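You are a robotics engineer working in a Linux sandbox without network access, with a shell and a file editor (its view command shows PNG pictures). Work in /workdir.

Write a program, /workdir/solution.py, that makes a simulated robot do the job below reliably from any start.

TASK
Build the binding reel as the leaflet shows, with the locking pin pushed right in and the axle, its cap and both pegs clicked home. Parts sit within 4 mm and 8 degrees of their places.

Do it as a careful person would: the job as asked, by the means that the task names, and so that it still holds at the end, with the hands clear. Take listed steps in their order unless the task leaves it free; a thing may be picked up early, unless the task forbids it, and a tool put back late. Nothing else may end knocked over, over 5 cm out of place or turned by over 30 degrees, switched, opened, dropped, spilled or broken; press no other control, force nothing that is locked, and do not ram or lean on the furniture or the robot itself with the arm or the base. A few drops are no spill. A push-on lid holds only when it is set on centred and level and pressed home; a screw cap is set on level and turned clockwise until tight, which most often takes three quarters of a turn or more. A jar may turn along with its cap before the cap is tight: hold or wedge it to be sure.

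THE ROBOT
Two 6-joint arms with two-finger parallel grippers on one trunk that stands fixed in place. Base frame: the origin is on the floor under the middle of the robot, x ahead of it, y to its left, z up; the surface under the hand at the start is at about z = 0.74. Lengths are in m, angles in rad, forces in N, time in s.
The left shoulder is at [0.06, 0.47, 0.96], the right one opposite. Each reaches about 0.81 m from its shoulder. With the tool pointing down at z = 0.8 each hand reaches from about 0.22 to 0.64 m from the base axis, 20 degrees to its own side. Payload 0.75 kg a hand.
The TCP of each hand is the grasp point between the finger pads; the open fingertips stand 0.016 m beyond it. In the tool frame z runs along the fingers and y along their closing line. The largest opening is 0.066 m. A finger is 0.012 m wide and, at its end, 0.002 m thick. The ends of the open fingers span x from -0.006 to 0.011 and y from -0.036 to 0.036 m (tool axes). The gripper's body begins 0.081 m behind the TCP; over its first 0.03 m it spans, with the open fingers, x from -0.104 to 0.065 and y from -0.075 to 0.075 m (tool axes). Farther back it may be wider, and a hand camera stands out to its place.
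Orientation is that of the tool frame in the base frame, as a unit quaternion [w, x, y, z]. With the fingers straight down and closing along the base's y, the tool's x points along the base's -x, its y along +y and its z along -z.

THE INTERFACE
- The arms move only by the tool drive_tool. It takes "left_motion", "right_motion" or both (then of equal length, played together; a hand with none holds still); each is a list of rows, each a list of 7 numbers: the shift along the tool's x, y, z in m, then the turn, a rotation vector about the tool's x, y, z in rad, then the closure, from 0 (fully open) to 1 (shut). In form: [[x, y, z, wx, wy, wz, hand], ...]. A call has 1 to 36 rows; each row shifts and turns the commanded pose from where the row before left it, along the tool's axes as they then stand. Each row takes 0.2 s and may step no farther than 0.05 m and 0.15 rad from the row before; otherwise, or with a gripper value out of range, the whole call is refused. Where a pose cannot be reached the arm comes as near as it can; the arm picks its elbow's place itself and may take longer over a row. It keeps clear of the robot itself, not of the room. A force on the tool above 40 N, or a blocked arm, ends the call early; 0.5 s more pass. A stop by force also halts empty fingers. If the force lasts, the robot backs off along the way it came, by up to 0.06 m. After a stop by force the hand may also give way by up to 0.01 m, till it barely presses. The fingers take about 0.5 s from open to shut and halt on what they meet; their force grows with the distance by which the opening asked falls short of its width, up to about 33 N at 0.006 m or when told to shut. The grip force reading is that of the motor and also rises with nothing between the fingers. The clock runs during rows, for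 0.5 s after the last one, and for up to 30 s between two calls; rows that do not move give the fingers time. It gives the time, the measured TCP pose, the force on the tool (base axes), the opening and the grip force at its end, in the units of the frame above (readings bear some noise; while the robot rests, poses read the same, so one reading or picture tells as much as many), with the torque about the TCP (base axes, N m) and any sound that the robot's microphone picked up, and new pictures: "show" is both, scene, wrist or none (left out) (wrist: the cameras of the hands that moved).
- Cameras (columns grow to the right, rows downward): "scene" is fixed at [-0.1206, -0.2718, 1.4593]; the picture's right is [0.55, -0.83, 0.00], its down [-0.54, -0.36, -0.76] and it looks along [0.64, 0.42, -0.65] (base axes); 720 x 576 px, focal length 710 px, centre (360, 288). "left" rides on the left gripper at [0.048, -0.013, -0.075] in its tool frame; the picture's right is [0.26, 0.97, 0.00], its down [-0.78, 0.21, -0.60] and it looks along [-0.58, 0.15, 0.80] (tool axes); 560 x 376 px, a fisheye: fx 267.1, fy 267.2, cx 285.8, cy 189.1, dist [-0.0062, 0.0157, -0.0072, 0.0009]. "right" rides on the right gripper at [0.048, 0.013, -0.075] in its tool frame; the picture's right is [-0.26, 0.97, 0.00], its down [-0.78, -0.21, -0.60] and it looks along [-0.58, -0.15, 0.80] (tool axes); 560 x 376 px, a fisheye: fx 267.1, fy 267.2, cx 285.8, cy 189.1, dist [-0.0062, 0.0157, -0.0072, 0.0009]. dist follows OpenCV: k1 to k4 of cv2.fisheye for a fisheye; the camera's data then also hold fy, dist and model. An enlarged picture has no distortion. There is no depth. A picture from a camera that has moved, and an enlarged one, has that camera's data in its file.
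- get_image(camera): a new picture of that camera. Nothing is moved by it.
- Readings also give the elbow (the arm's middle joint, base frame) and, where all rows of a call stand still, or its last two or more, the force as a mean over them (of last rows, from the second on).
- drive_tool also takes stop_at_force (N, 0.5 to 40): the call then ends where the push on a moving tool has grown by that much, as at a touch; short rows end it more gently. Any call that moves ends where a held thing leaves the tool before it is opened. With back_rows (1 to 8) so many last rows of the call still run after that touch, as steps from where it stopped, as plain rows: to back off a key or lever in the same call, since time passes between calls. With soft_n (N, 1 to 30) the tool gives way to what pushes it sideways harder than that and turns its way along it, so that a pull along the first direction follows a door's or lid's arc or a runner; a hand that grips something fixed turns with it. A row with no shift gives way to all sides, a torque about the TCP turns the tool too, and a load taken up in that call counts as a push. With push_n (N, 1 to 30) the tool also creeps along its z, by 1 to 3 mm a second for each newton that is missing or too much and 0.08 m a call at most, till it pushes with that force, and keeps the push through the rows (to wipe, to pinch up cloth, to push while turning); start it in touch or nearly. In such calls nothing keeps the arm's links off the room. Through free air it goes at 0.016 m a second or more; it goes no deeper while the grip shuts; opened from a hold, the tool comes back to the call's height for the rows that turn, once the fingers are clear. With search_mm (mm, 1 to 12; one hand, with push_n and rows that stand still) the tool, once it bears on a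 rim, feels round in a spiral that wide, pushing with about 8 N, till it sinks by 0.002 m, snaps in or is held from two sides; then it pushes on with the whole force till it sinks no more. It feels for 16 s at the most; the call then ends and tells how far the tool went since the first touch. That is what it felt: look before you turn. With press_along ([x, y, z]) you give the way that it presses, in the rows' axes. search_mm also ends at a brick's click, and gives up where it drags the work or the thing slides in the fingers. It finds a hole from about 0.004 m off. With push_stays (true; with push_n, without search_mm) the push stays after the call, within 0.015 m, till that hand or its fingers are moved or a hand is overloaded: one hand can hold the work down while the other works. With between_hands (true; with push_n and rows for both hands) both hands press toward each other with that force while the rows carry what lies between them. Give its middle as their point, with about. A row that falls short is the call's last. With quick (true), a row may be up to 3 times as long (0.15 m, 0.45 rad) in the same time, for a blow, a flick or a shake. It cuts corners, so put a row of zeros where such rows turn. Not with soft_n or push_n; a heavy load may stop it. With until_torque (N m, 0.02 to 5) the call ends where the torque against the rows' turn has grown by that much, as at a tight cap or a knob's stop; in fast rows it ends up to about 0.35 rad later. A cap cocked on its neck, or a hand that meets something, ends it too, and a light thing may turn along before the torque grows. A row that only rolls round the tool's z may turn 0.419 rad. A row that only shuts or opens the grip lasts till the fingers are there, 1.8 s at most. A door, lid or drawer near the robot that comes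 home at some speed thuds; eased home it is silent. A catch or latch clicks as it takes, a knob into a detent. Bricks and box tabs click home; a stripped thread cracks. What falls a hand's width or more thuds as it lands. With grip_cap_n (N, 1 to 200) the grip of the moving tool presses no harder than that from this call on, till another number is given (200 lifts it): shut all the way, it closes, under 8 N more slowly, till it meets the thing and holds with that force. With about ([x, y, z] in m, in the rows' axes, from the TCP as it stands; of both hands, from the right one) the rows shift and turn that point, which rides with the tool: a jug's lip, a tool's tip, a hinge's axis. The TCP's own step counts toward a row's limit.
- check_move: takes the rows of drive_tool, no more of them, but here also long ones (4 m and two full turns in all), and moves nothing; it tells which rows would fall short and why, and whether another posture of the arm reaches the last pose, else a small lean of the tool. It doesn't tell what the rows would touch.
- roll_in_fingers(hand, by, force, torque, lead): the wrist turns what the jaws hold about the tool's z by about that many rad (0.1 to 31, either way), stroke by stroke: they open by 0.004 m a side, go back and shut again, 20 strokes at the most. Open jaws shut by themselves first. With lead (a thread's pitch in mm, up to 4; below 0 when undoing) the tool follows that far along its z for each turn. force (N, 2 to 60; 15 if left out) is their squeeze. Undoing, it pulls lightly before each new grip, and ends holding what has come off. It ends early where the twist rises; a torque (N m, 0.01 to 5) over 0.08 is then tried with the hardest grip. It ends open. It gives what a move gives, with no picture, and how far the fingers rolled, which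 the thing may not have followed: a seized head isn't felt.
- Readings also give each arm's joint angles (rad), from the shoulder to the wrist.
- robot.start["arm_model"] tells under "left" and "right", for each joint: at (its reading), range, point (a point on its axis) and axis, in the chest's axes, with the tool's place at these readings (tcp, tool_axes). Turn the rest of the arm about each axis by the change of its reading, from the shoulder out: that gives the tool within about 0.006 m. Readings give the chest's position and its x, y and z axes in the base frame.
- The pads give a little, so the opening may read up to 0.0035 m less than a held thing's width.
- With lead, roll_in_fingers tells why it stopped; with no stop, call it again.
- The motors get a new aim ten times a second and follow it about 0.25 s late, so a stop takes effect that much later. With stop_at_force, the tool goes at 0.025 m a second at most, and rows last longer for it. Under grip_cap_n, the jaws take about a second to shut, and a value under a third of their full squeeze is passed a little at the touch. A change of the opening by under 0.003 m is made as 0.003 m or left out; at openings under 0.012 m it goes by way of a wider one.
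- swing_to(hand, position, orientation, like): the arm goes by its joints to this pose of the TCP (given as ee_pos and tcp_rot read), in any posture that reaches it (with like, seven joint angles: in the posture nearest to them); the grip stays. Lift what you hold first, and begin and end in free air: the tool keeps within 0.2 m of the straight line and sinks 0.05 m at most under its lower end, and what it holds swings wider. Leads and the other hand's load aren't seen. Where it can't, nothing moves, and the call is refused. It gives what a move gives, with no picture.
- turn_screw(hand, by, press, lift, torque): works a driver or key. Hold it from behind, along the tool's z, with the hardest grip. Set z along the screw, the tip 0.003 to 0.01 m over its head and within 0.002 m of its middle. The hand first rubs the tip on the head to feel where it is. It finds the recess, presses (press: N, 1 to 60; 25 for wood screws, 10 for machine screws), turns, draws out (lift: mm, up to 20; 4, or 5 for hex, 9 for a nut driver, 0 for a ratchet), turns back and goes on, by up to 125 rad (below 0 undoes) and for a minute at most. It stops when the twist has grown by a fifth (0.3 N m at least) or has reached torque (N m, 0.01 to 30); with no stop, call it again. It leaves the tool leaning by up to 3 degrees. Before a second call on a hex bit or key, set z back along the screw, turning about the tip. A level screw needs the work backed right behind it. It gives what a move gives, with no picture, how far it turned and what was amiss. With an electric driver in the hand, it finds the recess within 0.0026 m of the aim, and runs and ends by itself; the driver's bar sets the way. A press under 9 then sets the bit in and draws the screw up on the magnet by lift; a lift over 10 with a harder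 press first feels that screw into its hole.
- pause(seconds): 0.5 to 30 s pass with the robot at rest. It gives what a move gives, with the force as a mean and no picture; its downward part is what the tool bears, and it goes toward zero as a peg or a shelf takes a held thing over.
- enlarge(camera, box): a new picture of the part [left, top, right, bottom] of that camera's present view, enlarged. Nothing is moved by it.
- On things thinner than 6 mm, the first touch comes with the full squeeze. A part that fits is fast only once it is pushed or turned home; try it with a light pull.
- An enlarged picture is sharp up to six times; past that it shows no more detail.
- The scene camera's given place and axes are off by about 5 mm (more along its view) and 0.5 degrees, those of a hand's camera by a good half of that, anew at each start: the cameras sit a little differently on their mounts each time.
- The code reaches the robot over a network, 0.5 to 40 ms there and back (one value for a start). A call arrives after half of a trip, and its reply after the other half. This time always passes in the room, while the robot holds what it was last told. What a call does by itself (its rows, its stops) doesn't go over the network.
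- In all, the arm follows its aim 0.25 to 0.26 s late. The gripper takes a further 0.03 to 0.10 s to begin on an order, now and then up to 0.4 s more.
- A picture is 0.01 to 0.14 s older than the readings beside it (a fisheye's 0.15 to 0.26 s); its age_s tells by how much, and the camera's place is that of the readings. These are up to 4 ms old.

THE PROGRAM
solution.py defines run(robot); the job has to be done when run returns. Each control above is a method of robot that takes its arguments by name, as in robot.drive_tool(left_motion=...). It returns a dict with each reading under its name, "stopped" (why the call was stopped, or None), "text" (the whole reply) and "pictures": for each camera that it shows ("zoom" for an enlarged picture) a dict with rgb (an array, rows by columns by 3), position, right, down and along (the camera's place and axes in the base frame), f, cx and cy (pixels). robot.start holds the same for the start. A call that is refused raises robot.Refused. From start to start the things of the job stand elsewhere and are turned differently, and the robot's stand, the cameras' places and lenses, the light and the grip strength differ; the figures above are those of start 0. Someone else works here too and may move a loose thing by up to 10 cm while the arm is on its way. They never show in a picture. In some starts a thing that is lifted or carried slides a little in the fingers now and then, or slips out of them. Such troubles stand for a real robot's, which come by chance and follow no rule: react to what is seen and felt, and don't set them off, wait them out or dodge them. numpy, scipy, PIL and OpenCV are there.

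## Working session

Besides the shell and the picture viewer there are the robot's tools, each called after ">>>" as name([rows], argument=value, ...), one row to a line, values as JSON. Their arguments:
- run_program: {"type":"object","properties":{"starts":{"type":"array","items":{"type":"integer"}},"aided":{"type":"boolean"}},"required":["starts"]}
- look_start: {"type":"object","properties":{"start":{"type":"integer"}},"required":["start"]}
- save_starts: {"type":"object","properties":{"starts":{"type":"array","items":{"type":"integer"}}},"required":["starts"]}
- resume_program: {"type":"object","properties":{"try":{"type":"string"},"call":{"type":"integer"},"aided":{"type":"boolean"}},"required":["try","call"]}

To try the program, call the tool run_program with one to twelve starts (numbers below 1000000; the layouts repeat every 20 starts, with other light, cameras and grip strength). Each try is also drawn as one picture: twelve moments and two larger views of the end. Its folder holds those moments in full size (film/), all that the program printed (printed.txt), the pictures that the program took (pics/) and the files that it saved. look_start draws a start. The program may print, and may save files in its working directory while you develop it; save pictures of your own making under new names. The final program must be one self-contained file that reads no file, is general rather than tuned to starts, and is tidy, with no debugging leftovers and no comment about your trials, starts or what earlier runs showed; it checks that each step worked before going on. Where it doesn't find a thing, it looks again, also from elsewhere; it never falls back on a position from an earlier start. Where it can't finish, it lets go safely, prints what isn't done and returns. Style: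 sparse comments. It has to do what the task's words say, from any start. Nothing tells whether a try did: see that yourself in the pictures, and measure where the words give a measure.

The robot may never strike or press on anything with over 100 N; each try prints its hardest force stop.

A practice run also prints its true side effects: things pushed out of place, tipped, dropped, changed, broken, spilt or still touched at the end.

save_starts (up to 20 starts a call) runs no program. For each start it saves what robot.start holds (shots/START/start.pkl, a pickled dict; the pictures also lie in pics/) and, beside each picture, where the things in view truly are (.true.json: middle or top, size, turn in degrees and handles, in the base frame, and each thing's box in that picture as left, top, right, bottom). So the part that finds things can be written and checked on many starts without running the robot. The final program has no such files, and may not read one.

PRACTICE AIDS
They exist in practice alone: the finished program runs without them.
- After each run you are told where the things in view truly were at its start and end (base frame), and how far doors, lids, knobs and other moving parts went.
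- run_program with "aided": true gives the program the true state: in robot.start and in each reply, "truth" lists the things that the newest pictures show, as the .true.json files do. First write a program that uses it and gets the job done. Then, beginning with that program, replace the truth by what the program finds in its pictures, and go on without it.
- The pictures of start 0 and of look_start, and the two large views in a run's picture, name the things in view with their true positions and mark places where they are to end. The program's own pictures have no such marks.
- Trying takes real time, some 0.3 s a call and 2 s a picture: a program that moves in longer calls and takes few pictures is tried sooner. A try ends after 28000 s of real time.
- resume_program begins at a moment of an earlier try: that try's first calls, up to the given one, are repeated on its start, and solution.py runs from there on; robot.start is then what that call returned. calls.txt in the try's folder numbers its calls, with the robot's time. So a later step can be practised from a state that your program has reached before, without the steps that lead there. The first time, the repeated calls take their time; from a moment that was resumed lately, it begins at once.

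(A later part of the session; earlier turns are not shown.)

```bash
cd /workdir; cat src/plan.py
```

```text
ROBOT = "left", "right", "left arm", "right arm"
STAND = [Shape().block((0, 0.176), span(y, 0.15), (0.7, 0.856), BLACK) for y in (-0.6, -0.3, 0, 0.3, 0.6)] \
    + [Shape().rod((0.8, 0.98), 0.1, BLACK, centre=shoulder(hand)[:2]) for hand in SIDE]


def leaflet_foot(world):
    """The leaflet stands behind the trays; nothing is to go beyond this x."""
    return np.mean([world.pose(name)[0, 3] for name in OWNER]) + 0.18


class Room:
    """How freely one hand, with what it holds, can be placed among the other things."""

    def __init__(self, world, hand, gap=None, skip=(), load=None):
        self.world, self.hand = world, hand
        bodies = world.bodies()
        held = [name for name in bodies if world.parent.get(name) == hand]
        gap = world.gap[hand] if gap is None else gap
        self.points = np.vstack([hand_shape(2 * round(gap * 500)).skin] + ([] if load is None else [load])
                                + [at(world.local[name], SHAPES[name].skin) for name in held if name not in skip])
        self.things = [(shape, inv(T), at(T, shape.middle)) for name, (shape, T) in bodies.items()
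                       if name not in (hand, hand + " arm", *held, *skip)]
        self.things += [(shape, np.eye(4), shape.middle) for shape in STAND]
        self.leaflet = leaflet_foot(world)
        self.loads = [at(world.local[name], SHAPES[name].middle) for name in held]

    def clearance(self, q, far=0.03, behind=np.inf):
        T, joints, _ = chain(self.hand, q + self.world.offsets[self.hand])
        points = at(T @ self.world.local[self.hand], self.points[self.points[:, 2] < behind])
        forearm = np.linspace(joints[2], joints[3], 8)
        before = np.maximum(self.leaflet + 0.5 * (points[:, 2] - TABLE) - points[:, 0], points[:, 2] - 1.02)
        least = min(far, points[:, 2].min() - TABLE, np.maximum(before, np.abs(points[:, 1] - 0.2) - 0.3).min())
        for shape, back, middle in self.things:
            near = points[((points - middle) ** 2).sum(1) < (shape.radius + least) ** 2]
            if len(near) and least > -0.002:
                least = min(least, shape.clearance(at(back, near), least).min())
            if np.linalg.norm(forearm - middle, axis=1).min() < shape.radius + 0.08:
                least = min(least, shape.clearance(at(back, forearm), 0.08).min() - 0.045)
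        return least

    def ease(self, T):
        """From 0 at the arm's limits to 1 well within them; None out of reach."""
        q = self.world.joints_for(self.hand, T, 0.004)
        if q is None:
            return None, -1.0
        true = q + self.world.offsets[self.hand]
        stretch = UPPER + FORE - np.linalg.norm(chain(self.hand, true)[1][3] - shoulder(self.hand))
        return q, min(stretch / 0.06, (true - LOW).min() / 0.5, (HIGH - true).min() / 0.5, 1.0)

    def rate(self, poses, wanted=0.012):
        """How good a run of poses is: above 0 if all are within reach and touch nothing."""
        joints, ease = zip(*map(self.ease, poses))
        if min(ease) < 0:
            return -1.0
        free = min(self.clearance(q, wanted) for q in joints) / wanted
        return np.sqrt(min(ease) * free) if free > 0 else free / 10

    def low_ways(self, start, goal, t):
        """Joint paths that keep the load low and near the straight line, so that it can't fall far."""
        rng = np.random.default_rng(0)
        for load, size in itertools.product(self.loads, np.linspace(0, 0.12, 80)):
            turning, shifting = (np.clip((t - 0.5) * (1 + late) + 0.5, 0, 1) for late in rng.uniform(0, 0.4, 2))
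            poses = [self.world.tool(self.hand, q) for q in [start, *(start + turning * (goal - start))]]
            spots, (leave, arrive) = np.array([at(T, load) for T in poses]), size * rng.uniform((-1, -1, 0), (0.3, 1, 1), (2, 3))
            shifts = (spots[0] + shifting * (spots[-1] - spots[0]) - spots[1:]
                      + np.abs(np.sin(np.pi * t)) ** 0.7 * (leave + t * (arrive - leave)))
            path = [self.world.joints_for(self.hand, pose(shift) @ T) for shift, T in zip(shifts, poses[1:])]
            if all(q is not None for q in path) and np.abs(np.diff([start, *path], axis=0)).max() < 0.35:
                yield np.array(path)

    def arcs(self, start, goal, t):
        """Joint paths that swing ever wider."""
        up, rng = -np.eye(6)[1], np.random.default_rng(0)
        arcs = [(lift * up, lift * up, late) for lift, late in ((0, 0), (0.15, 0), (0.3, 0), (0.3, 0.2), (0.5, 0.2))]
        arcs += [(*(rng.uniform(0, 0.7, (2, 1)) * up + rng.normal(size=(2, 6)) * wide), rng.uniform(0, 0.6))
                 for wide in np.linspace(0.05, 0.5, 150)]
        for leave, arrive, late in arcs:
            yield (start + np.clip((t - 0.5) * (1 + late) + 0.5, 0, 1) * (goal - start)
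                   + np.abs(np.sin(np.pi * t)) ** 0.8 * (leave + t * (arrive - leave)))

    def route(self, goal):
        """Joint angles that lead to the goal, round what stands in the way; None if there is no way."""
        start, t = self.world.q[self.hand], np.linspace(0, 1, 21)[1:, None]
        wanted = np.minimum(np.minimum(self.clearance(start) * 0.7 + t * 0.1,
                                       self.clearance(goal) * 0.7 + (1 - t) * 0.1), 0.025)[:, 0]
        order = np.random.default_rng(0).permutation(len(t) - 1)
        for path in itertools.chain(self.low_ways(start, goal, t), self.arcs(start, goal, t)):
            true = path[:-1] + self.world.offsets[self.hand]
            if (true > LOW).all() and (true < HIGH).all() and all(self.clearance(path[i]) >= wanted[i] for i in order):
                return list(path)
        return None


# The hand's pose on a part, the width held, how much wider the fingers open, and the point that it may turn about.
Grasp = namedtuple("Grasp", "pose width slack pivot", defaults=[0.018, np.zeros(3)])
SNUG = 0.01


def grasps(point, straight, toward, closing, tilts, depth, width, slack=0.018):
    """Grasps that pinch `point` that deep behind the fingertips, at each tilt and either way round."""
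    return [Grasp(aim(point, np.cos(t) * straight + np.sin(t) * toward, k * closing) @ pose(Z * depth - TIP), width, slack)
            for t in np.radians(tilts) for k in (1, -1)]


def across(height, tilts, depth, width, side=X, closing=Y):
    """Spare grasps from one side at a height of the part, leaning toward its foot or, below 0, toward its head."""
    return grasps((0, 0, height), side, -Z, closing, tilts, depth, width, 0.012)


def by_bore(radius, half):
    """Grasps for a wheel that lies flat, with the corner of one fingertip in its bore and the other on its rim."""
    return [Grasp(pose((-0.0055, 0, face * (half - 0.0038)), rot(-0.05 * face * Y))
                  @ aim((0.0035 - radius / 2, 0, 0), -face * Z, k * X) @ pose(R=rot(Y * 0.62)) @ pose(0.0042 * X - TIP),
                  radius - 0.006, SNUG) for face in (1, -1) for k in (1, -1)]


BY_HANDLE = [grasp._replace(pivot=HANDLE) for grasp in grasps(HANDLE + 0.019 * Z, -Z, -X, Y, (20, 45), 0.006, 0.013)]
ANY_SPIN = np.radians(np.arange(-180, 180, 10))
# In the part's frame: how it is best taken, how else if it lies awkwardly, and how it may be turned about its z.
Hold = namedtuple("Hold", "grasps spare spins")
PEG_HOLD = Hold(grasps((0, 0, 0.033), -Z, X, Y, (25, 40), 0.006, 0.014),
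                across(0.035, (38, 0), 0.003, 0.014) + across(0.018, (0, -30, -60), 0.003, 0.014), ANY_SPIN)
HOLDS = {
    "post": Hold(grasps((0, 0, 0.07), -Z, Y, X, (15, 25, 35), 0.01, 0.024),
                 [grasp for side, closing, width in ((Y, X, 0.024), (X, Y, 0.04)) for k in (1, -1)
                  for grasp in across(0.085, (65, 40, 0), 0.005, width, k * side, closing)
                  + across(0.035, (0, -35), 0.005, width, k * side, closing)], [0]),
    "pin": Hold(grasps((0, 0, 0.042), X, -Z, Y, (28, 35), 0.004, 0.008),
                across(0.045, (15,), 0.003, 0.008) + across(0.076, (0, 30), 0.004, 0.018)
                + across(0.022, (0, -30), 0.0025, 0.008), ANY_SPIN),
    "axle": Hold(grasps((0, 0, 0.064), X, -Z, Y, (0, 15, 30), 0.008, 0.01),
                 across(0.06, (0, 20), 0.0035, 0.01) + across(0.09, (0, 30), 0.003, 0.01)
                 + across(0.032, (0, -30), 0.0035, 0.01), ANY_SPIN),
    "spacer": Hold(grasps((0, 0, 0), X, -Z, Y, (0, 20, 40), 0.003, 0.026),
                   across(0.002, (0, 55, 90), 0.003, 0.026) + across(-0.002, (-40,), 0.003, 0.026), ANY_SPIN),
    "plain disc": Hold(grasps((-0.033, 0, 0), X, Y, Z, (0,), 0, 0.008), by_bore(0.055, 0.004), ANY_SPIN),
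    "roll": Hold(grasps((-0.025, 0, 0), X, Y, Z, (0,), 0, 0.032), by_bore(0.0377, 0.016), ANY_SPIN),
    "crank disc": Hold(grasps((-0.041, 0, 0), X, Y, Z, (0,), 0, 0.008), BY_HANDLE + by_bore(0.055, 0.004), ANY_SPIN),
    "cap": Hold(grasps((0, 0, 0.01), X, -Z, Y, (0, 20, 40), 0.003, 0.027),
                across(0.012, (0, 55, 90), 0.003, 0.027) + across(0.006, (-30, -60, -90), 0.003, 0.027), ANY_SPIN),
    "first peg": PEG_HOLD,
    "second peg": PEG_HOLD,
    "bar": Hold(grasps((-0.028, 0, 0.007), -Z, X, Y, (25, 33, 40), 0.003, 0.022),
                grasps((-0.028, 0, 0.007), -Z, X, Y, (0,), 0.003, 0.022, 0.012)
                + grasps((-0.024, 0.003, 0.006), -Y, X, Z, (0, 35), 0.004, 0.012, 0.012)
                + grasps((-0.024, -0.003, 0.006), Y, X, Z, (0, 35), 0.004, 0.012, 0.012), [0, np.pi]),
}
OWNER = {"red tray": "left", "green tray": "right"}
# How far short of their seats the fingers must let go of parts, and how far from the axle wheels are pushed.
SHORT = {"pin": 0.035, "roll": 0.02}
WHEELS = {"spacer": 0.011, "plain disc": 0.014, "roll": 0.019, "crank disc": 0.014}


def best(options):
    """The (score, choice) pair with the highest score."""
    return max(options, key=lambda pair: pair[0])


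def standoff(name, grasp):
    """How far back from a grasp the fingertips are well clear of the part."""
    return max(TIP[2] - at(inv(grasp), SHAPES[name].corners)[:, 2].min() + 0.025, 0.045)


def plan_place(world, hand, name, grasp):
    """The best turn of a part about its axis for putting it in with this grasp: (score, place on the base)."""
    part, room = PARTS[name], Room(world, hand, grasp.width + 0.008, skip=(name, *ROBOT))
    if name in WHEELS and name != "spacer" and abs(grasp.pose[2, 1]) < 0.5 and grasp.width > 0.02:
        return 0, None
    places = [part.place @ spun(spin) for spin in HOLDS[name].spins]
    return best((room.rate([world.pose("base") @ place @ along(d) @ grasp.pose
                            for d in (SHORT.get(name, 0), part.stroke + 0.02)], 0.02), place) for place in places)


def compatible(held, taken):
    """Whether one hand can take a part with one grasp while the other holds it with another."""
    for out, back, loose, wide in ((0, 0, 0, 0), (0, 0, 0, 12), (0, 0, 7, 0), (0.012, 0, 7, 0), (0, 0.012, 0, 12),
                                   (0.03, 0, 7, 0), (0, 0.03, 0, 12)):
        giver, taker = hand_shape(round(held.width * 1000) + loose), hand_shape(round(taken.width * 1000) + wide)
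        T = along(out) @ inv(held.pose) @ taken.pose @ along(-back)
        if giver.clearance(at(T, taker.skin), 0.004).min() < 0.003 or taker.clearance(at(inv(T), giver.skin), 0.004).min() < 0.003:
            return False
    return taken.slack > SNUG


def turned(name, grasp, step=1):
    """The grasps that are as good as this one by the part's symmetry."""
    spins = HOLDS[name].spins
    poses = [pose(grasp.pivot) @ spun(spin) @ pose(-grasp.pivot) @ grasp.pose for spin in spins[::step if len(spins) > 2 else 1]]
    if name == "crank disc":
        poses = [T for T in poses if (T[0, 2] < 0.1 if grasp.pivot.any() else at(T, TIP)[0] < 0.015)]
    return [grasp._replace(pose=T) for T in poses]


@lru_cache(None)
def passes_to(name, i, j):
    every = HOLDS[name].grasps + HOLDS[name].spare
    return any(compatible(every[i], taken) for taken in turned(name, every[j], 3))


class Choices:
    """The ways to take a part, from where it lies or out of the other hand."""

    def __init__(self, world, name, tried=()):
        self.world, self.name, self.tried, self.rated = world, name, tried, {}
        self.grasps = HOLDS[name].grasps + HOLDS[name].spare

    def worth(self, hand, i, passes=2):
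        """How well the part goes in from this grasp, if need be after so many passes from hand to hand."""
        if (hand, i, passes) not in self.rated:
            if not passes:
                worth = plan_place(self.world, hand, self.name, self.grasps[i])[0]
            elif (worth := self.worth(hand, i, 0)) < 0.05:
                onward = sorted(((self.worth(OTHER[hand], j, passes - 1), j) for j in range(len(self.grasps))), reverse=True)
                worth = max(worth, next((0.05 * then for then, j in onward if then > 0 and passes_to(self.name, i, j)), 0))
            self.rated[hand, i, passes] = worth
        return self.rated[hand, i, passes]

    def access(self, hand, grasps, T):
        """The best of these grasps, all equally wide, for taking the part at pose T: (score, grasp)."""
        width, slack, options = grasps[0].width, grasps[0].slack, [(-1, None)]
        shut, wide = (Room(self.world, hand, gap, skip=(self.name, *ROBOT)) for gap in (width, width + slack))
        for grasp in grasps:
            G = raised(T @ grasp.pose, 0.0015)
            if G[2, 2] < -0.35 and shut.rate([G], 0.004) > -0.03:
                score = min(wide.rate([G, G @ along(-0.04)], 0.008), shut.rate([G, raised(G, 0.05)], 0.004))
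                again = sum(np.linalg.norm(apart(G, other)[3:]) < 0.6 for other in self.tried)
                options.append((score * (2 - G[2, 2]) / 3 * 0.7 ** again, grasp))
        return best(options)

    def pick(self, T):
        """The hand and grasp that suit both taking the part at pose T and putting it in: (score, (hand, grasp))."""
        options = [(0, None)]
        for i, grasp in enumerate(self.grasps):
            if i == len(HOLDS[self.name].grasps) and best(options)[0] > 0.1:
                break
            for hand in SIDE:
                score, taken = self.access(hand, turned(self.name, grasp), T)
                score *= (1.3 if hand == OWNER[PARTS[self.name].tray] else 1) * (0.2 if grasp.slack == SNUG else 1)
                if score > best(options)[0]:
                    options.append((score * self.worth(hand, i), (hand, taken)))
        return best(options)

    def hand_over(self):
        """Where the hand that has the part offers it, and the other hand's grasp: (score, (pose, grasp))."""
        world, giver, options = self.world, self.world.parent[self.name], [(0, None)]
        taker, held = OTHER[giver], Grasp(inv(world.local[self.name]), world.gap[giver])
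        rooms = {hand: Room(world, hand, skip=(self.name, *ROBOT)) for hand in SIDE}
        offers = [(rooms[giver].rate([T], 0.03), T) for point in ((0.37, 0, 0.92), (0.37, 0.05, 1.0))
                  for _, T in leanings(point, (0.3, -SIDE[giver], -0.6), (0, 0.45, 0.9))]
        for i in sorted(range(len(self.grasps)), key=lambda i: -self.worth(taker, i)):
            for grasp in turned(self.name, self.grasps[i], 3):
                if 0.6 * self.worth(taker, i) > best(options)[0] and compatible(held, grasp):
                    reaches = [(score, T, T @ inv(held.pose) @ grasp.pose) for score, T in offers if score > 0.4]
                    options += [(self.worth(taker, i) * score * rooms[taker].rate([N, N @ along(-0.06)], 0.03), (T, grasp))
                                for score, T, N in reaches if (N[1, 2] - T[1, 2]) * SIDE[giver] > 0.7]
        return best(options)


def leanings(point, way, leans):
    """Tool poses with the fingertips' foremost edge on a point, leaning from that way by these angles, to all sides."""
    poses = [(lean, aim(point, way, (0.6, 0.8, 0.01)) @ spun(turn) @ pose(R=rot(X * lean)) @ spun(roll))
             for lean in leans for turn in np.linspace(0, 2 * np.pi, 12 if lean else 1, endpoint=False)
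             for roll in np.arange(8) * np.pi / 4]
    return [(lean, T @ pose(-TIP - 0.0045 * X * np.clip(4 * T[:3, 0] @ unit(way), -1, 1))) for lean, T in poses]


def in_view(world, hand, T, target):
    """From 0 to 1, how near the middle of the hand's picture the target lies."""
    return np.clip(unit(at(inv(T @ world.local[hand + " camera"]), target))[2] / 0.8, 0, 1)


def plan_push(world, name, seat):
    """The hand, and its pose in the part's frame, for pushing a part to its seat: (score, (hand, pose))."""
    top, options = (SHAPES[name].solids[0].points if name in WHEELS else SHAPES[name].corners)[:, 2].max(), []
    points = [(0, 0, top)] if name not in WHEELS else spatial(WHEELS[name] * 1j ** np.arange(1, 4), top)
    for hand in SIDE:
        room = Room(world, hand, 0, skip=(name, *ROBOT))
        for point in points:
            for lean, G in leanings(point, -Z, (0, 0.3, 0.55, 0.8)):
                score = room.rate([seat @ along(d) @ G for d in (0, 0.03 + SHORT.get(name, 0))])
                options.append((score * np.cos(lean) ** 2 * (1 - 0.5 * abs(G[2, 1])), (hand, G)))
    return best(options)


def plan_hold_down(world, hand, target):
    """The pose of shut fingertips on the deck that keeps clear of the work at the target: (score, pose)."""
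    room, B, options = Room(world, hand, 0, skip=["base"]), world.pose("base"), [(0, None)]
    for x in (0.11, 0.07, 0.03, -0.01, -0.04):
        for y in (0.068, 0.03, -0.025, -0.068):
            for lean, T in leanings(at(B, (x, y, DECK)), -Z, (0, 0.3, 0.55, 0.75)):
                q, ease = room.ease(T)
                score = max(ease, 0) ** 0.3 * np.cos(lean) * (1 + 2 * x) * (3 + in_view(world, hand, T, target))
                if score > best(options)[0] and SHAPES["base"].clearance(at(inv(B) @ raised(T, 0.012), room.points)).min() > 0.008:
                    options.append((score * room.clearance(q, 0.04, -0.015) / 0.04, T))
    return best(options)


def plan_put_down(world, hand, name):
    """The hand's pose that lays what it holds back in its cradle, or else on a free spot: (score, pose)."""
    part, bodies, grasp = PARTS[name], world.bodies(), inv(world.local[name])
    bare, laden = Room(world, hand, skip=[name]), Room(world, hand)
    spots = [np.array([x, y, 0.002]) for x in np.arange(0.32, 0.58, 0.05) for y in np.arange(-0.2, 0.65, 0.06)]
    options = [(laden, 1, pose(spot + Z * support_height(bodies, spot)) @ T) for spot in spots for T in resting_poses(name)[::8]]
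    if part.cradle is not None:
        options += [(bare, 5, raised(world.pose(part.tray) @ part.cradle @ spun(spin), 0.002)) for spin in HOLDS[name].spins]
    return best((worth * room.rate([T @ grasp, raised(T @ grasp, 0.05)], 0.002), T @ grasp) for room, worth, T in options)


def plan_view(world, hand, target, distance, shapes, want=None, keep=0.025):
    """The way to where a hand's camera best sees these things near the target point, or None.

    `want` rates the line of sight.
    """
    room, bodies, mount, options = Room(world, hand), world.bodies(), world.local[hand + " camera"], []
    gaze = rot(Y * 0.2)
    for rise in np.radians([12, 25, 40, 55, 70, 88]):
        for turn in np.linspace(0, 2 * np.pi, int(20 * np.cos(rise)) + 1, endpoint=False):
            sight = rot(Z * turn) @ rot(Y * rise) @ X
            for far in (distance, 1.3 * distance, 1.7 * distance):
                poses = [aim(target - far * sight, sight, np.cross(Z, sight)) @ spun(roll) @ pose(R=gaze)
                         @ pose(-mount[:3, 3]) for roll in np.arange(-3, 3) * np.pi / 3]
                score, q = best((ease - 0.05 * np.abs(q - world.q[hand]).sum(), q) if ease > 0 else (-9, q)
                                for q, ease in map(room.ease, poses))
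                if score > -9:
                    options.append(((want(sight) if want else 1) * distance / far * np.clip(score + 0.8, 0.1, 1), q))
    chosen = 0, None
    for score, q in sorted(options, key=lambda pair: -pair[0]):
        if score <= chosen[0]:
            break
        if room.clearance(q, keep + 0.001) > keep:
            eye = (world.tool(hand, q) @ mount)[:3, 3]
            shown = min(share_in_sight(bodies, name, eye, target, (hand, hand + " arm")) for name in shapes) if shapes else 1
            if score * shown > chosen[0] and (path := room.route(q)):
                chosen = score * shown, path
    return chosen[1]


def share_in_sight(bodies, name, eye, target, skip):
    """How much of a thing's edges near the target the other things leave in sight."""
    shape, T = bodies[name]
    points = at(T, shape.edges(at(inv(T), eye), 0.004)[0])
    points = points[np.argsort(np.linalg.norm(points - target, axis=1))[:120]]
    depth, free = np.linalg.norm(points - eye, axis=1), np.ones(len(points), bool)
    for other, (shape, T) in bodies.items():
        if other != name and other not in skip:
            free &= shape.first_hit(at(inv(T), eye), unit(points - eye) @ T[:3, :3])[0] > depth - 0.002
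    return free.mean()
```

```bash
cd /workdir; cat src/fitting.py src/arm.py
```

```text
CLICKS = "axle", "cap", "first peg", "second peg"


def place_on_host(name, place):
    host = PARTS[name].host
    return place if host == "base" else inv(PARTS[host].place) @ place


class Thrust:
    """One hand moving a part along the line that leads to its seat."""

    def __init__(self, job, hand, name, place):
        self.job, self.world, self.arm, self.hand, self.name = job, job.world, job.arms[hand], hand, name
        self.part, self.local, job.worker = PARTS[name], place_on_host(name, place), hand

    @property
    def seat(self):
        return self.world.pose(self.part.host) @ self.local

    @property
    def off(self):
        """Where the point that bears the force is from its last place, in the seat's axes."""
        return at(inv(self.seat) @ self.arm.pose, self.point) - at(self.grasp, self.point)

    def tool(self, P):
        return self.seat @ P @ self.grasp

    def press(self, steps):
        """Take the part through (pose, force along its way) steps."""
        reply = self.arm.press([(self.tool(P), -self.seat[:3, 2] * force) for P, force in steps], self.point)
        print("  press", round(steps[-1][0][2, 3] * 1000, 1), steps[-1][1], "off", self.off * 1000, "F", reply[self.hand + "_contact_force"] @ self.seat[:3, :3], "W" * (len(steps) > 5))

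    def advance(self, depth):
        """Go on to that distance from the seat in light steps; tells whether the part got there."""
        stuck = 0
        while (before := self.off[2]) > depth + 0.0015:
            if stuck > 3:
                return False
            if stuck:
                self.press(self.coax(before - 0.002, stuck))
            else:
                self.press([(along(max(before - 0.005, depth)), 1.5)])
            stuck = 0 if before - self.off[2] > 0.0012 else stuck + 1
        return True

    def click(self, count):
        """Press ever harder till more than `count` clicks have been heard."""
        if self.name not in CLICKS or self.world.clicks > count:
            return
        helper = self.part.host != "base" and self.job.hold_down(OTHER[self.hand], self.seat[:3, 3])
        for force in (4, 7, 9, 11, 13, 16, 19, 22):
            self.press([(along(self.off[2] - 0.0015), force)])
            if self.world.clicks > count or self.off[2] < -0.012:
                break
        self.arm.relax()
        if helper:
            helper.relax()
            helper.leave(raised(helper.pose, 0.04))


class Push(Thrust):
    """Shut fingertips pushing a part the rest of its way."""

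    point = TIP

    def __init__(self, job, name):
        place = PARTS[name].place @ job.spin(name)
        score, (hand, self.grasp) = plan_push(job.world, name, job.world.pose(PARTS[name].host) @ place_on_host(name, place))
        print("push", name, hand, round(score, 2))
        if score <= 0:
            raise Trouble(f"no room to push the {name} home")
        super().__init__(job, hand, name, place)

    def coax(self, depth, level):
        return [(along(depth), 1.5 + 1.2 * level)]

    def run(self, count):
        job = self.job
        job.park(OTHER[self.hand])
        self.arm.grip(0)
        job.go(self.hand, self.tool(along(job.proud(self.name) + 0.03)))
        job.look_at(self.hand, self.name)
        self.arm.trim(self.tool(along(job.proud(self.name) + 0.005)), TIP, 0.001, self.seat[:3, 2])
        self.advance(-0.002)
        self.click(count)
        job.assume(self.name, max(self.off[2], 0))
        self.arm.leave(self.tool(along(self.off[2] + 0.035)))


class Fitting(Thrust):
    """One hand putting the part that it holds into its place."""

    def __init__(self, job, hand, name, place):
        super().__init__(job, hand, name, place)
        self.nose, self.cameras = Z * SHAPES[name].corners[:, 2].min(), ["scene", hand]

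    @property
    def grasp(self):
        return inv(self.world.local[self.name])

    @property
    def point(self):
        return at(self.world.local[self.name], self.nose)

    @property
    def mouth(self):
        return at(self.seat, self.nose + Z * self.part.stroke)

    def look(self, cameras):
        """The cameras that saw both the part and what takes it."""
        self.job.check_grip(self.hand, self.name)
        self.world.shake(self.name)
        middle = (self.mouth + at(self.world.pose(self.name), self.nose)) / 2
        radius = max(0.035, np.abs(SHAPES[self.name].corners[:, :2]).max() * 1.25)
        return [camera for camera in cameras
                if {self.name, self.part.host} <= self.job.look_at(camera, self.name, (middle, radius))]

    def coax(self, depth, level):
        circle = 0.001 * (level + 0.3) * np.exp(1j * np.linspace(0, 2 * np.pi, 9))
        return [(pose(p), 1.5 + 0.5 * level) for p in spatial(np.r_[circle, 0], depth)]

    def entry(self, height):
        """The part's pose before its hole. The post's foot has no lead-in, so it goes in by one corner."""
        return self.cornered(0.0022, height, 1) if self.name == "post" else along(self.part.stroke + height)

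    def cornered(self, inset, height, lean):
        corner = np.array([0.012, 0.02, 0])
        tilt = rot(np.array([-0.065, 0.11, 0]) * lean)
        return pose(corner + (-inset, -inset, self.part.stroke + height), tilt) @ pose(-corner)

    def call_helper(self):
        """Bring the other hand's camera to where it sees what this hand's camera can't."""
        other, axis = OTHER[self.hand], self.seat[:3, 2]
        first = unit(self.mouth - self.world.pose(self.hand + " camera")[:3, 3])
        blind = unit(first - axis * (first @ axis))
        path = plan_view(self.world, other, self.mouth, 0.17, [self.name, self.part.host],
                         lambda sight: 0.1 + np.linalg.norm(np.cross(sight, blind)) ** 2)
        if path:
            self.job.route(other, path)
            self.cameras = [other, "scene", self.hand]

    def line_up(self):
        for _ in range(4):
            seen = self.look(self.cameras)
            if len(seen) < 2 and len(self.cameras) < 3:
                self.call_helper()
                seen = self.look(self.cameras)
            if not seen:
                return False
            miss = self.off - at(self.entry(0.003), self.nose) + self.nose
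            print("  miss", miss * 1000, step_of(self.seat @ self.entry(0), self.world.pose(self.name))[3:] * 57.3, seen)
            if np.hypot(*miss[:2]) < 0.0012 and abs(miss[2]) < 0.0025:
                break
            left = self.arm.trim(self.tool(self.entry(0.003)), self.point, 0.0006, self.seat[:3, 2])
            print("  trim", left * 1000)
            if np.linalg.norm(miss) < 0.008 and left < 0.0014:
                break
        return True

    def engage(self):
        """Lead the part a little way into its hole; tells whether it went."""
        stroke = self.part.stroke
        if self.name == "post":
            self.press([(self.cornered(0.0022, -0.002, 1), 0.5)])
            self.press([(self.cornered(-0.003, -0.004, 1), 1.5)])
            self.press([(self.cornered(-0.002, -0.006, 0.6), 2), (self.cornered(-0.001, -0.009, 0.2), 2)])
        else:
            self.press([(along(stroke), 0), (along(stroke - 0.002), 0.5)])
        if not self.advance(stroke - 0.008):
            return False
        self.look([self.hand])
        print("  engaged", self.off * 1000)
        return self.off[2] < stroke - 0.003 and np.hypot(*self.off[:2]) < 0.005

    def release(self):
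        arm, back = self.arm, standoff(self.name, self.grasp)
        depth = max(self.off[2], 0)
        arm.relax()
        arm.grip(self.job.width[self.hand] + 0.009)
        self.job.assume(self.name, depth)
        arm.haven = arm.pose @ along(-back)
        arm.leave(arm.haven)

    def run(self, count):
        """Put the part in and let go of it."""
        job, short = self.job, SHORT.get(self.name, 0)
        job.go(self.hand, self.tool(self.entry(0.03)))
        if not self.look([self.hand]) and not self.look(["scene"]):
            self.call_helper()
            if not self.look(self.cameras[:1]):
                job.search("base", job.spot("base")[0])
                job.slide_base()
                raise Trouble(f"the {self.name} and its place couldn't be seen together")
        for attempt in range(4):
            self.arm.line(self.tool(self.entry(0.007)), 0.3)
            if attempt == 1:
                self.call_helper()
            if self.line_up() and self.engage() and (self.advance(short) or self.off[2] < short + 0.005):
                break
        else:
            raise Trouble(f"the {self.name} won't go in")
        try:
            if not short:
                self.press([(along(self.off[2] - 0.003), 3)])
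            self.click(count)
        finally:
            self.release()


OPENING = 0.066
# For each joint: N m/rad, and in rad the usual and greatest lag by friction, the lag at rest and the least step.
STIFFNESS = np.array([64, 200, 170, 52, 90, 6.0])
SLACK = np.array([2.5, 13, 5, 3, 4.5, 4]) / 1000
BAND = np.array([4.5, 18, 11, 7, 7, 7]) / 1000
SAG = np.array([0, -8, 0, 0, -4, 0]) / 1000
JUMP = np.array([2.5, 2.5, 2.5, 5, 5, 6]) / 1000


class Trouble(Exception):
    pass


class Slip(Trouble):
    pass


class Arm:
    """Drives one arm by its joints and makes up for their friction and give."""

    def __init__(self, robot, world, hand):
        self.robot, self.world, self.hand = robot, world, hand
        self.aim, self.closure, self.haven = self.q.copy(), 0.0, None

    @property
    def q(self):
        return self.world.q[self.hand]

    @property
    def pose(self):
        return self.world.pose(self.hand)

    @property
    def gap(self):
        return self.world.gap[self.hand]

    def joints(self, T):
        q = self.world.joints_for(self.hand, T)
        if q is None:
            raise Trouble(f"the {self.hand} hand can't reach that far")
        return q

    def drive(self, aims=(), rest=0, pace=1.0, **options):
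        rows, last = [], self.aim
        for goal in aims:
            reach = np.abs(jacobian(self.hand, last)[:3] * (goal - last)).sum() / 0.05 + np.abs(goal - last).sum() / 0.15
            path = [fk(self.hand, q) for q in np.linspace(last, goal, int(3 * reach / pace) + 2)]
            begin = path[0]
            for T, after in zip(path[1:], path[2:] + [None]):
                d = None if after is None else step_of(begin, after) / pace
                if d is None or np.linalg.norm(d[:3]) > 0.045 or np.linalg.norm(d[3:]) > 0.14:
                    rows.append([*map(float, step_of(begin, T)), self.closure])
                    begin = T
            last = goal
        rows += [[0.0] * 6 + [self.closure]] * rest
        self.aim = last.copy()
        for i in range(0, len(rows), 36):
            reply = self.robot.drive_tool(**{self.hand + "_motion": rows[i:i + 36]}, **options)
            self.world.read(reply)
            if "out of reach" in reply["text"]:
                self.aim = self.q + SAG
                raise Trouble(f"the {self.hand} arm fell short")
            if reply["stopped"]:
                self.aim = self.q.copy()
                break
        return reply

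    def follow(self, path, pace=1.0, tries=4):
        """Move through free air along these joint angles."""
        way = np.clip((path[-1] - [self.q, *path][max(len(path) - 4, 0)]) / 0.01, -1, 1)
        lags = [SAG + SLACK * np.clip((b - a) / 0.005, -1, 1) for a, b in zip([self.q, *path], path)]
        gap, reply = self.gap, self.drive(np.add(path, lags), 1, pace)
        if reply["stopped"]:
            if "left the tool" not in reply["stopped"]:
                raise Trouble(f"the {self.hand} arm was stopped: {reply['stopped']}")
            # A thing held by its rim may be reported lost while the fingers still have it.
            if not tries or abs(self.gap - gap) > 0.002:
                raise Slip(f"the {self.hand} hand lost its load")
            reached = np.argmin(np.linalg.norm(np.subtract(path, self.q), axis=1))
            return self.follow(path[min(reached + 1, len(path) - 1):], pace, tries - 1)
        # The robot's own aim is not told, so the lag that shows corrects what is believed of it.
        excess = self.aim - self.q - lags[-1]
        self.aim -= np.where(np.abs(way) == 1, excess - np.clip(excess / 2, -0.003, 0.003), 0)

    def line(self, T, pace=0.5):
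        start = self.pose
        d = apart(T, start)
        n = int(max(np.linalg.norm(d[:3]) / 0.02, np.linalg.norm(d[3:]) / 0.1)) + 1
        self.follow([self.joints(nudged(start, d * i / n)) for i in range(1, n + 1)], pace)

    def leave(self, T):
        """End a piece of close work at a pose in free air."""
        self.line(T, 0.3)
        self.haven = None

    def trim(self, T, point, within, loose=None, tries=10):
        """Bring a point of the tool to where it is at pose T, moving only joints whose least step helps."""
        if np.linalg.norm(apart(T, self.pose) * (1, 1, 1, 0.1, 0.1, 0.1)) > 0.008:
            self.line(T, 0.3)
        weight = np.diag([1, 1, 1, 0.04, 0.04, 0.04])
        if loose is not None:
            weight[:3, :3] -= 0.7 * np.outer(loose, loose)
        boost = np.zeros(6)
        for _ in range(tries):
            error = weight @ apart(T @ pose(point), self.pose @ pose(point))
            if np.linalg.norm(error) < within:
                break
            J = jacobian(self.hand, self.q + self.world.offsets[self.hand])
            J[:3] += np.cross(J[3:].T, self.pose[:3, :3] @ point).T
            J = weight @ J
            best = np.inf, None
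            for chosen in (np.arange(1, 64)[:, None] >> np.arange(6) & 1) > 0:
                step = np.zeros(6)
                step[chosen] = np.linalg.lstsq(np.vstack([J[:, chosen], 0.01 * np.eye(6)[chosen][:, chosen]]),
                                               np.r_[error, np.zeros(chosen.sum())], None)[0]
                step = np.sign(step) * np.maximum(np.abs(step), JUMP)
                cost = ((error - J @ step) ** 2).sum() + ((J * JUMP * 0.6 * chosen) ** 2).sum()
                best = min(best, (cost, step), key=lambda pair: pair[0])
            step, before = best[1], self.q
            way = np.sign(step)
            resting = self.q + SAG + np.clip(self.aim - self.q - SAG, -0.5 * SLACK, 0.5 * SLACK)
            self.drive([np.where(way, self.q + step + SAG + way * SLACK + boost * (boost * way > 0), resting)], 1)
            self.aim = self.q + SAG + np.clip(self.aim - self.q - SAG, -BAND, BAND)
            boost = np.where(way * (self.q - before) < 0.4 * np.abs(step), boost * (boost * way > 0) + way * 0.002, 0)
            boost = np.clip(boost, SLACK - BAND - 0.002, BAND - SLACK + 0.002)
        return np.linalg.norm(weight @ apart(T @ pose(point), self.pose @ pose(point)))

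    def give(self, force, point=(0, 0, 0), torque=(0, 0, 0)):
        """How far the joints' aims must lead for the tool to exert this force and torque."""
        torque = torque + np.cross(self.pose[:3, :3] @ point, force)
        return jacobian(self.hand, self.q + self.world.offsets[self.hand]).T @ np.r_[force, torque] / STIFFNESS

    def press(self, steps, point, pace=0.15, **options):
        """Go through (pose, force) steps, bearing with that force at a point of the tool."""
        aims, last = [], self.q
        for T, force in steps:
            q = self.joints(T)
            aims.append(q + SAG + SLACK * np.clip((q - last) / 0.003, -1, 1) + self.give(force, point))
            last = q
        return self.drive(aims, 1, pace, **options)

    def relax(self):
        return self.drive([self.q + SAG], 1)

    def grip(self, gap):
        self.closure = float(np.clip(1 - gap / OPENING, 0, 1))
        return self.drive(rest=3)
```

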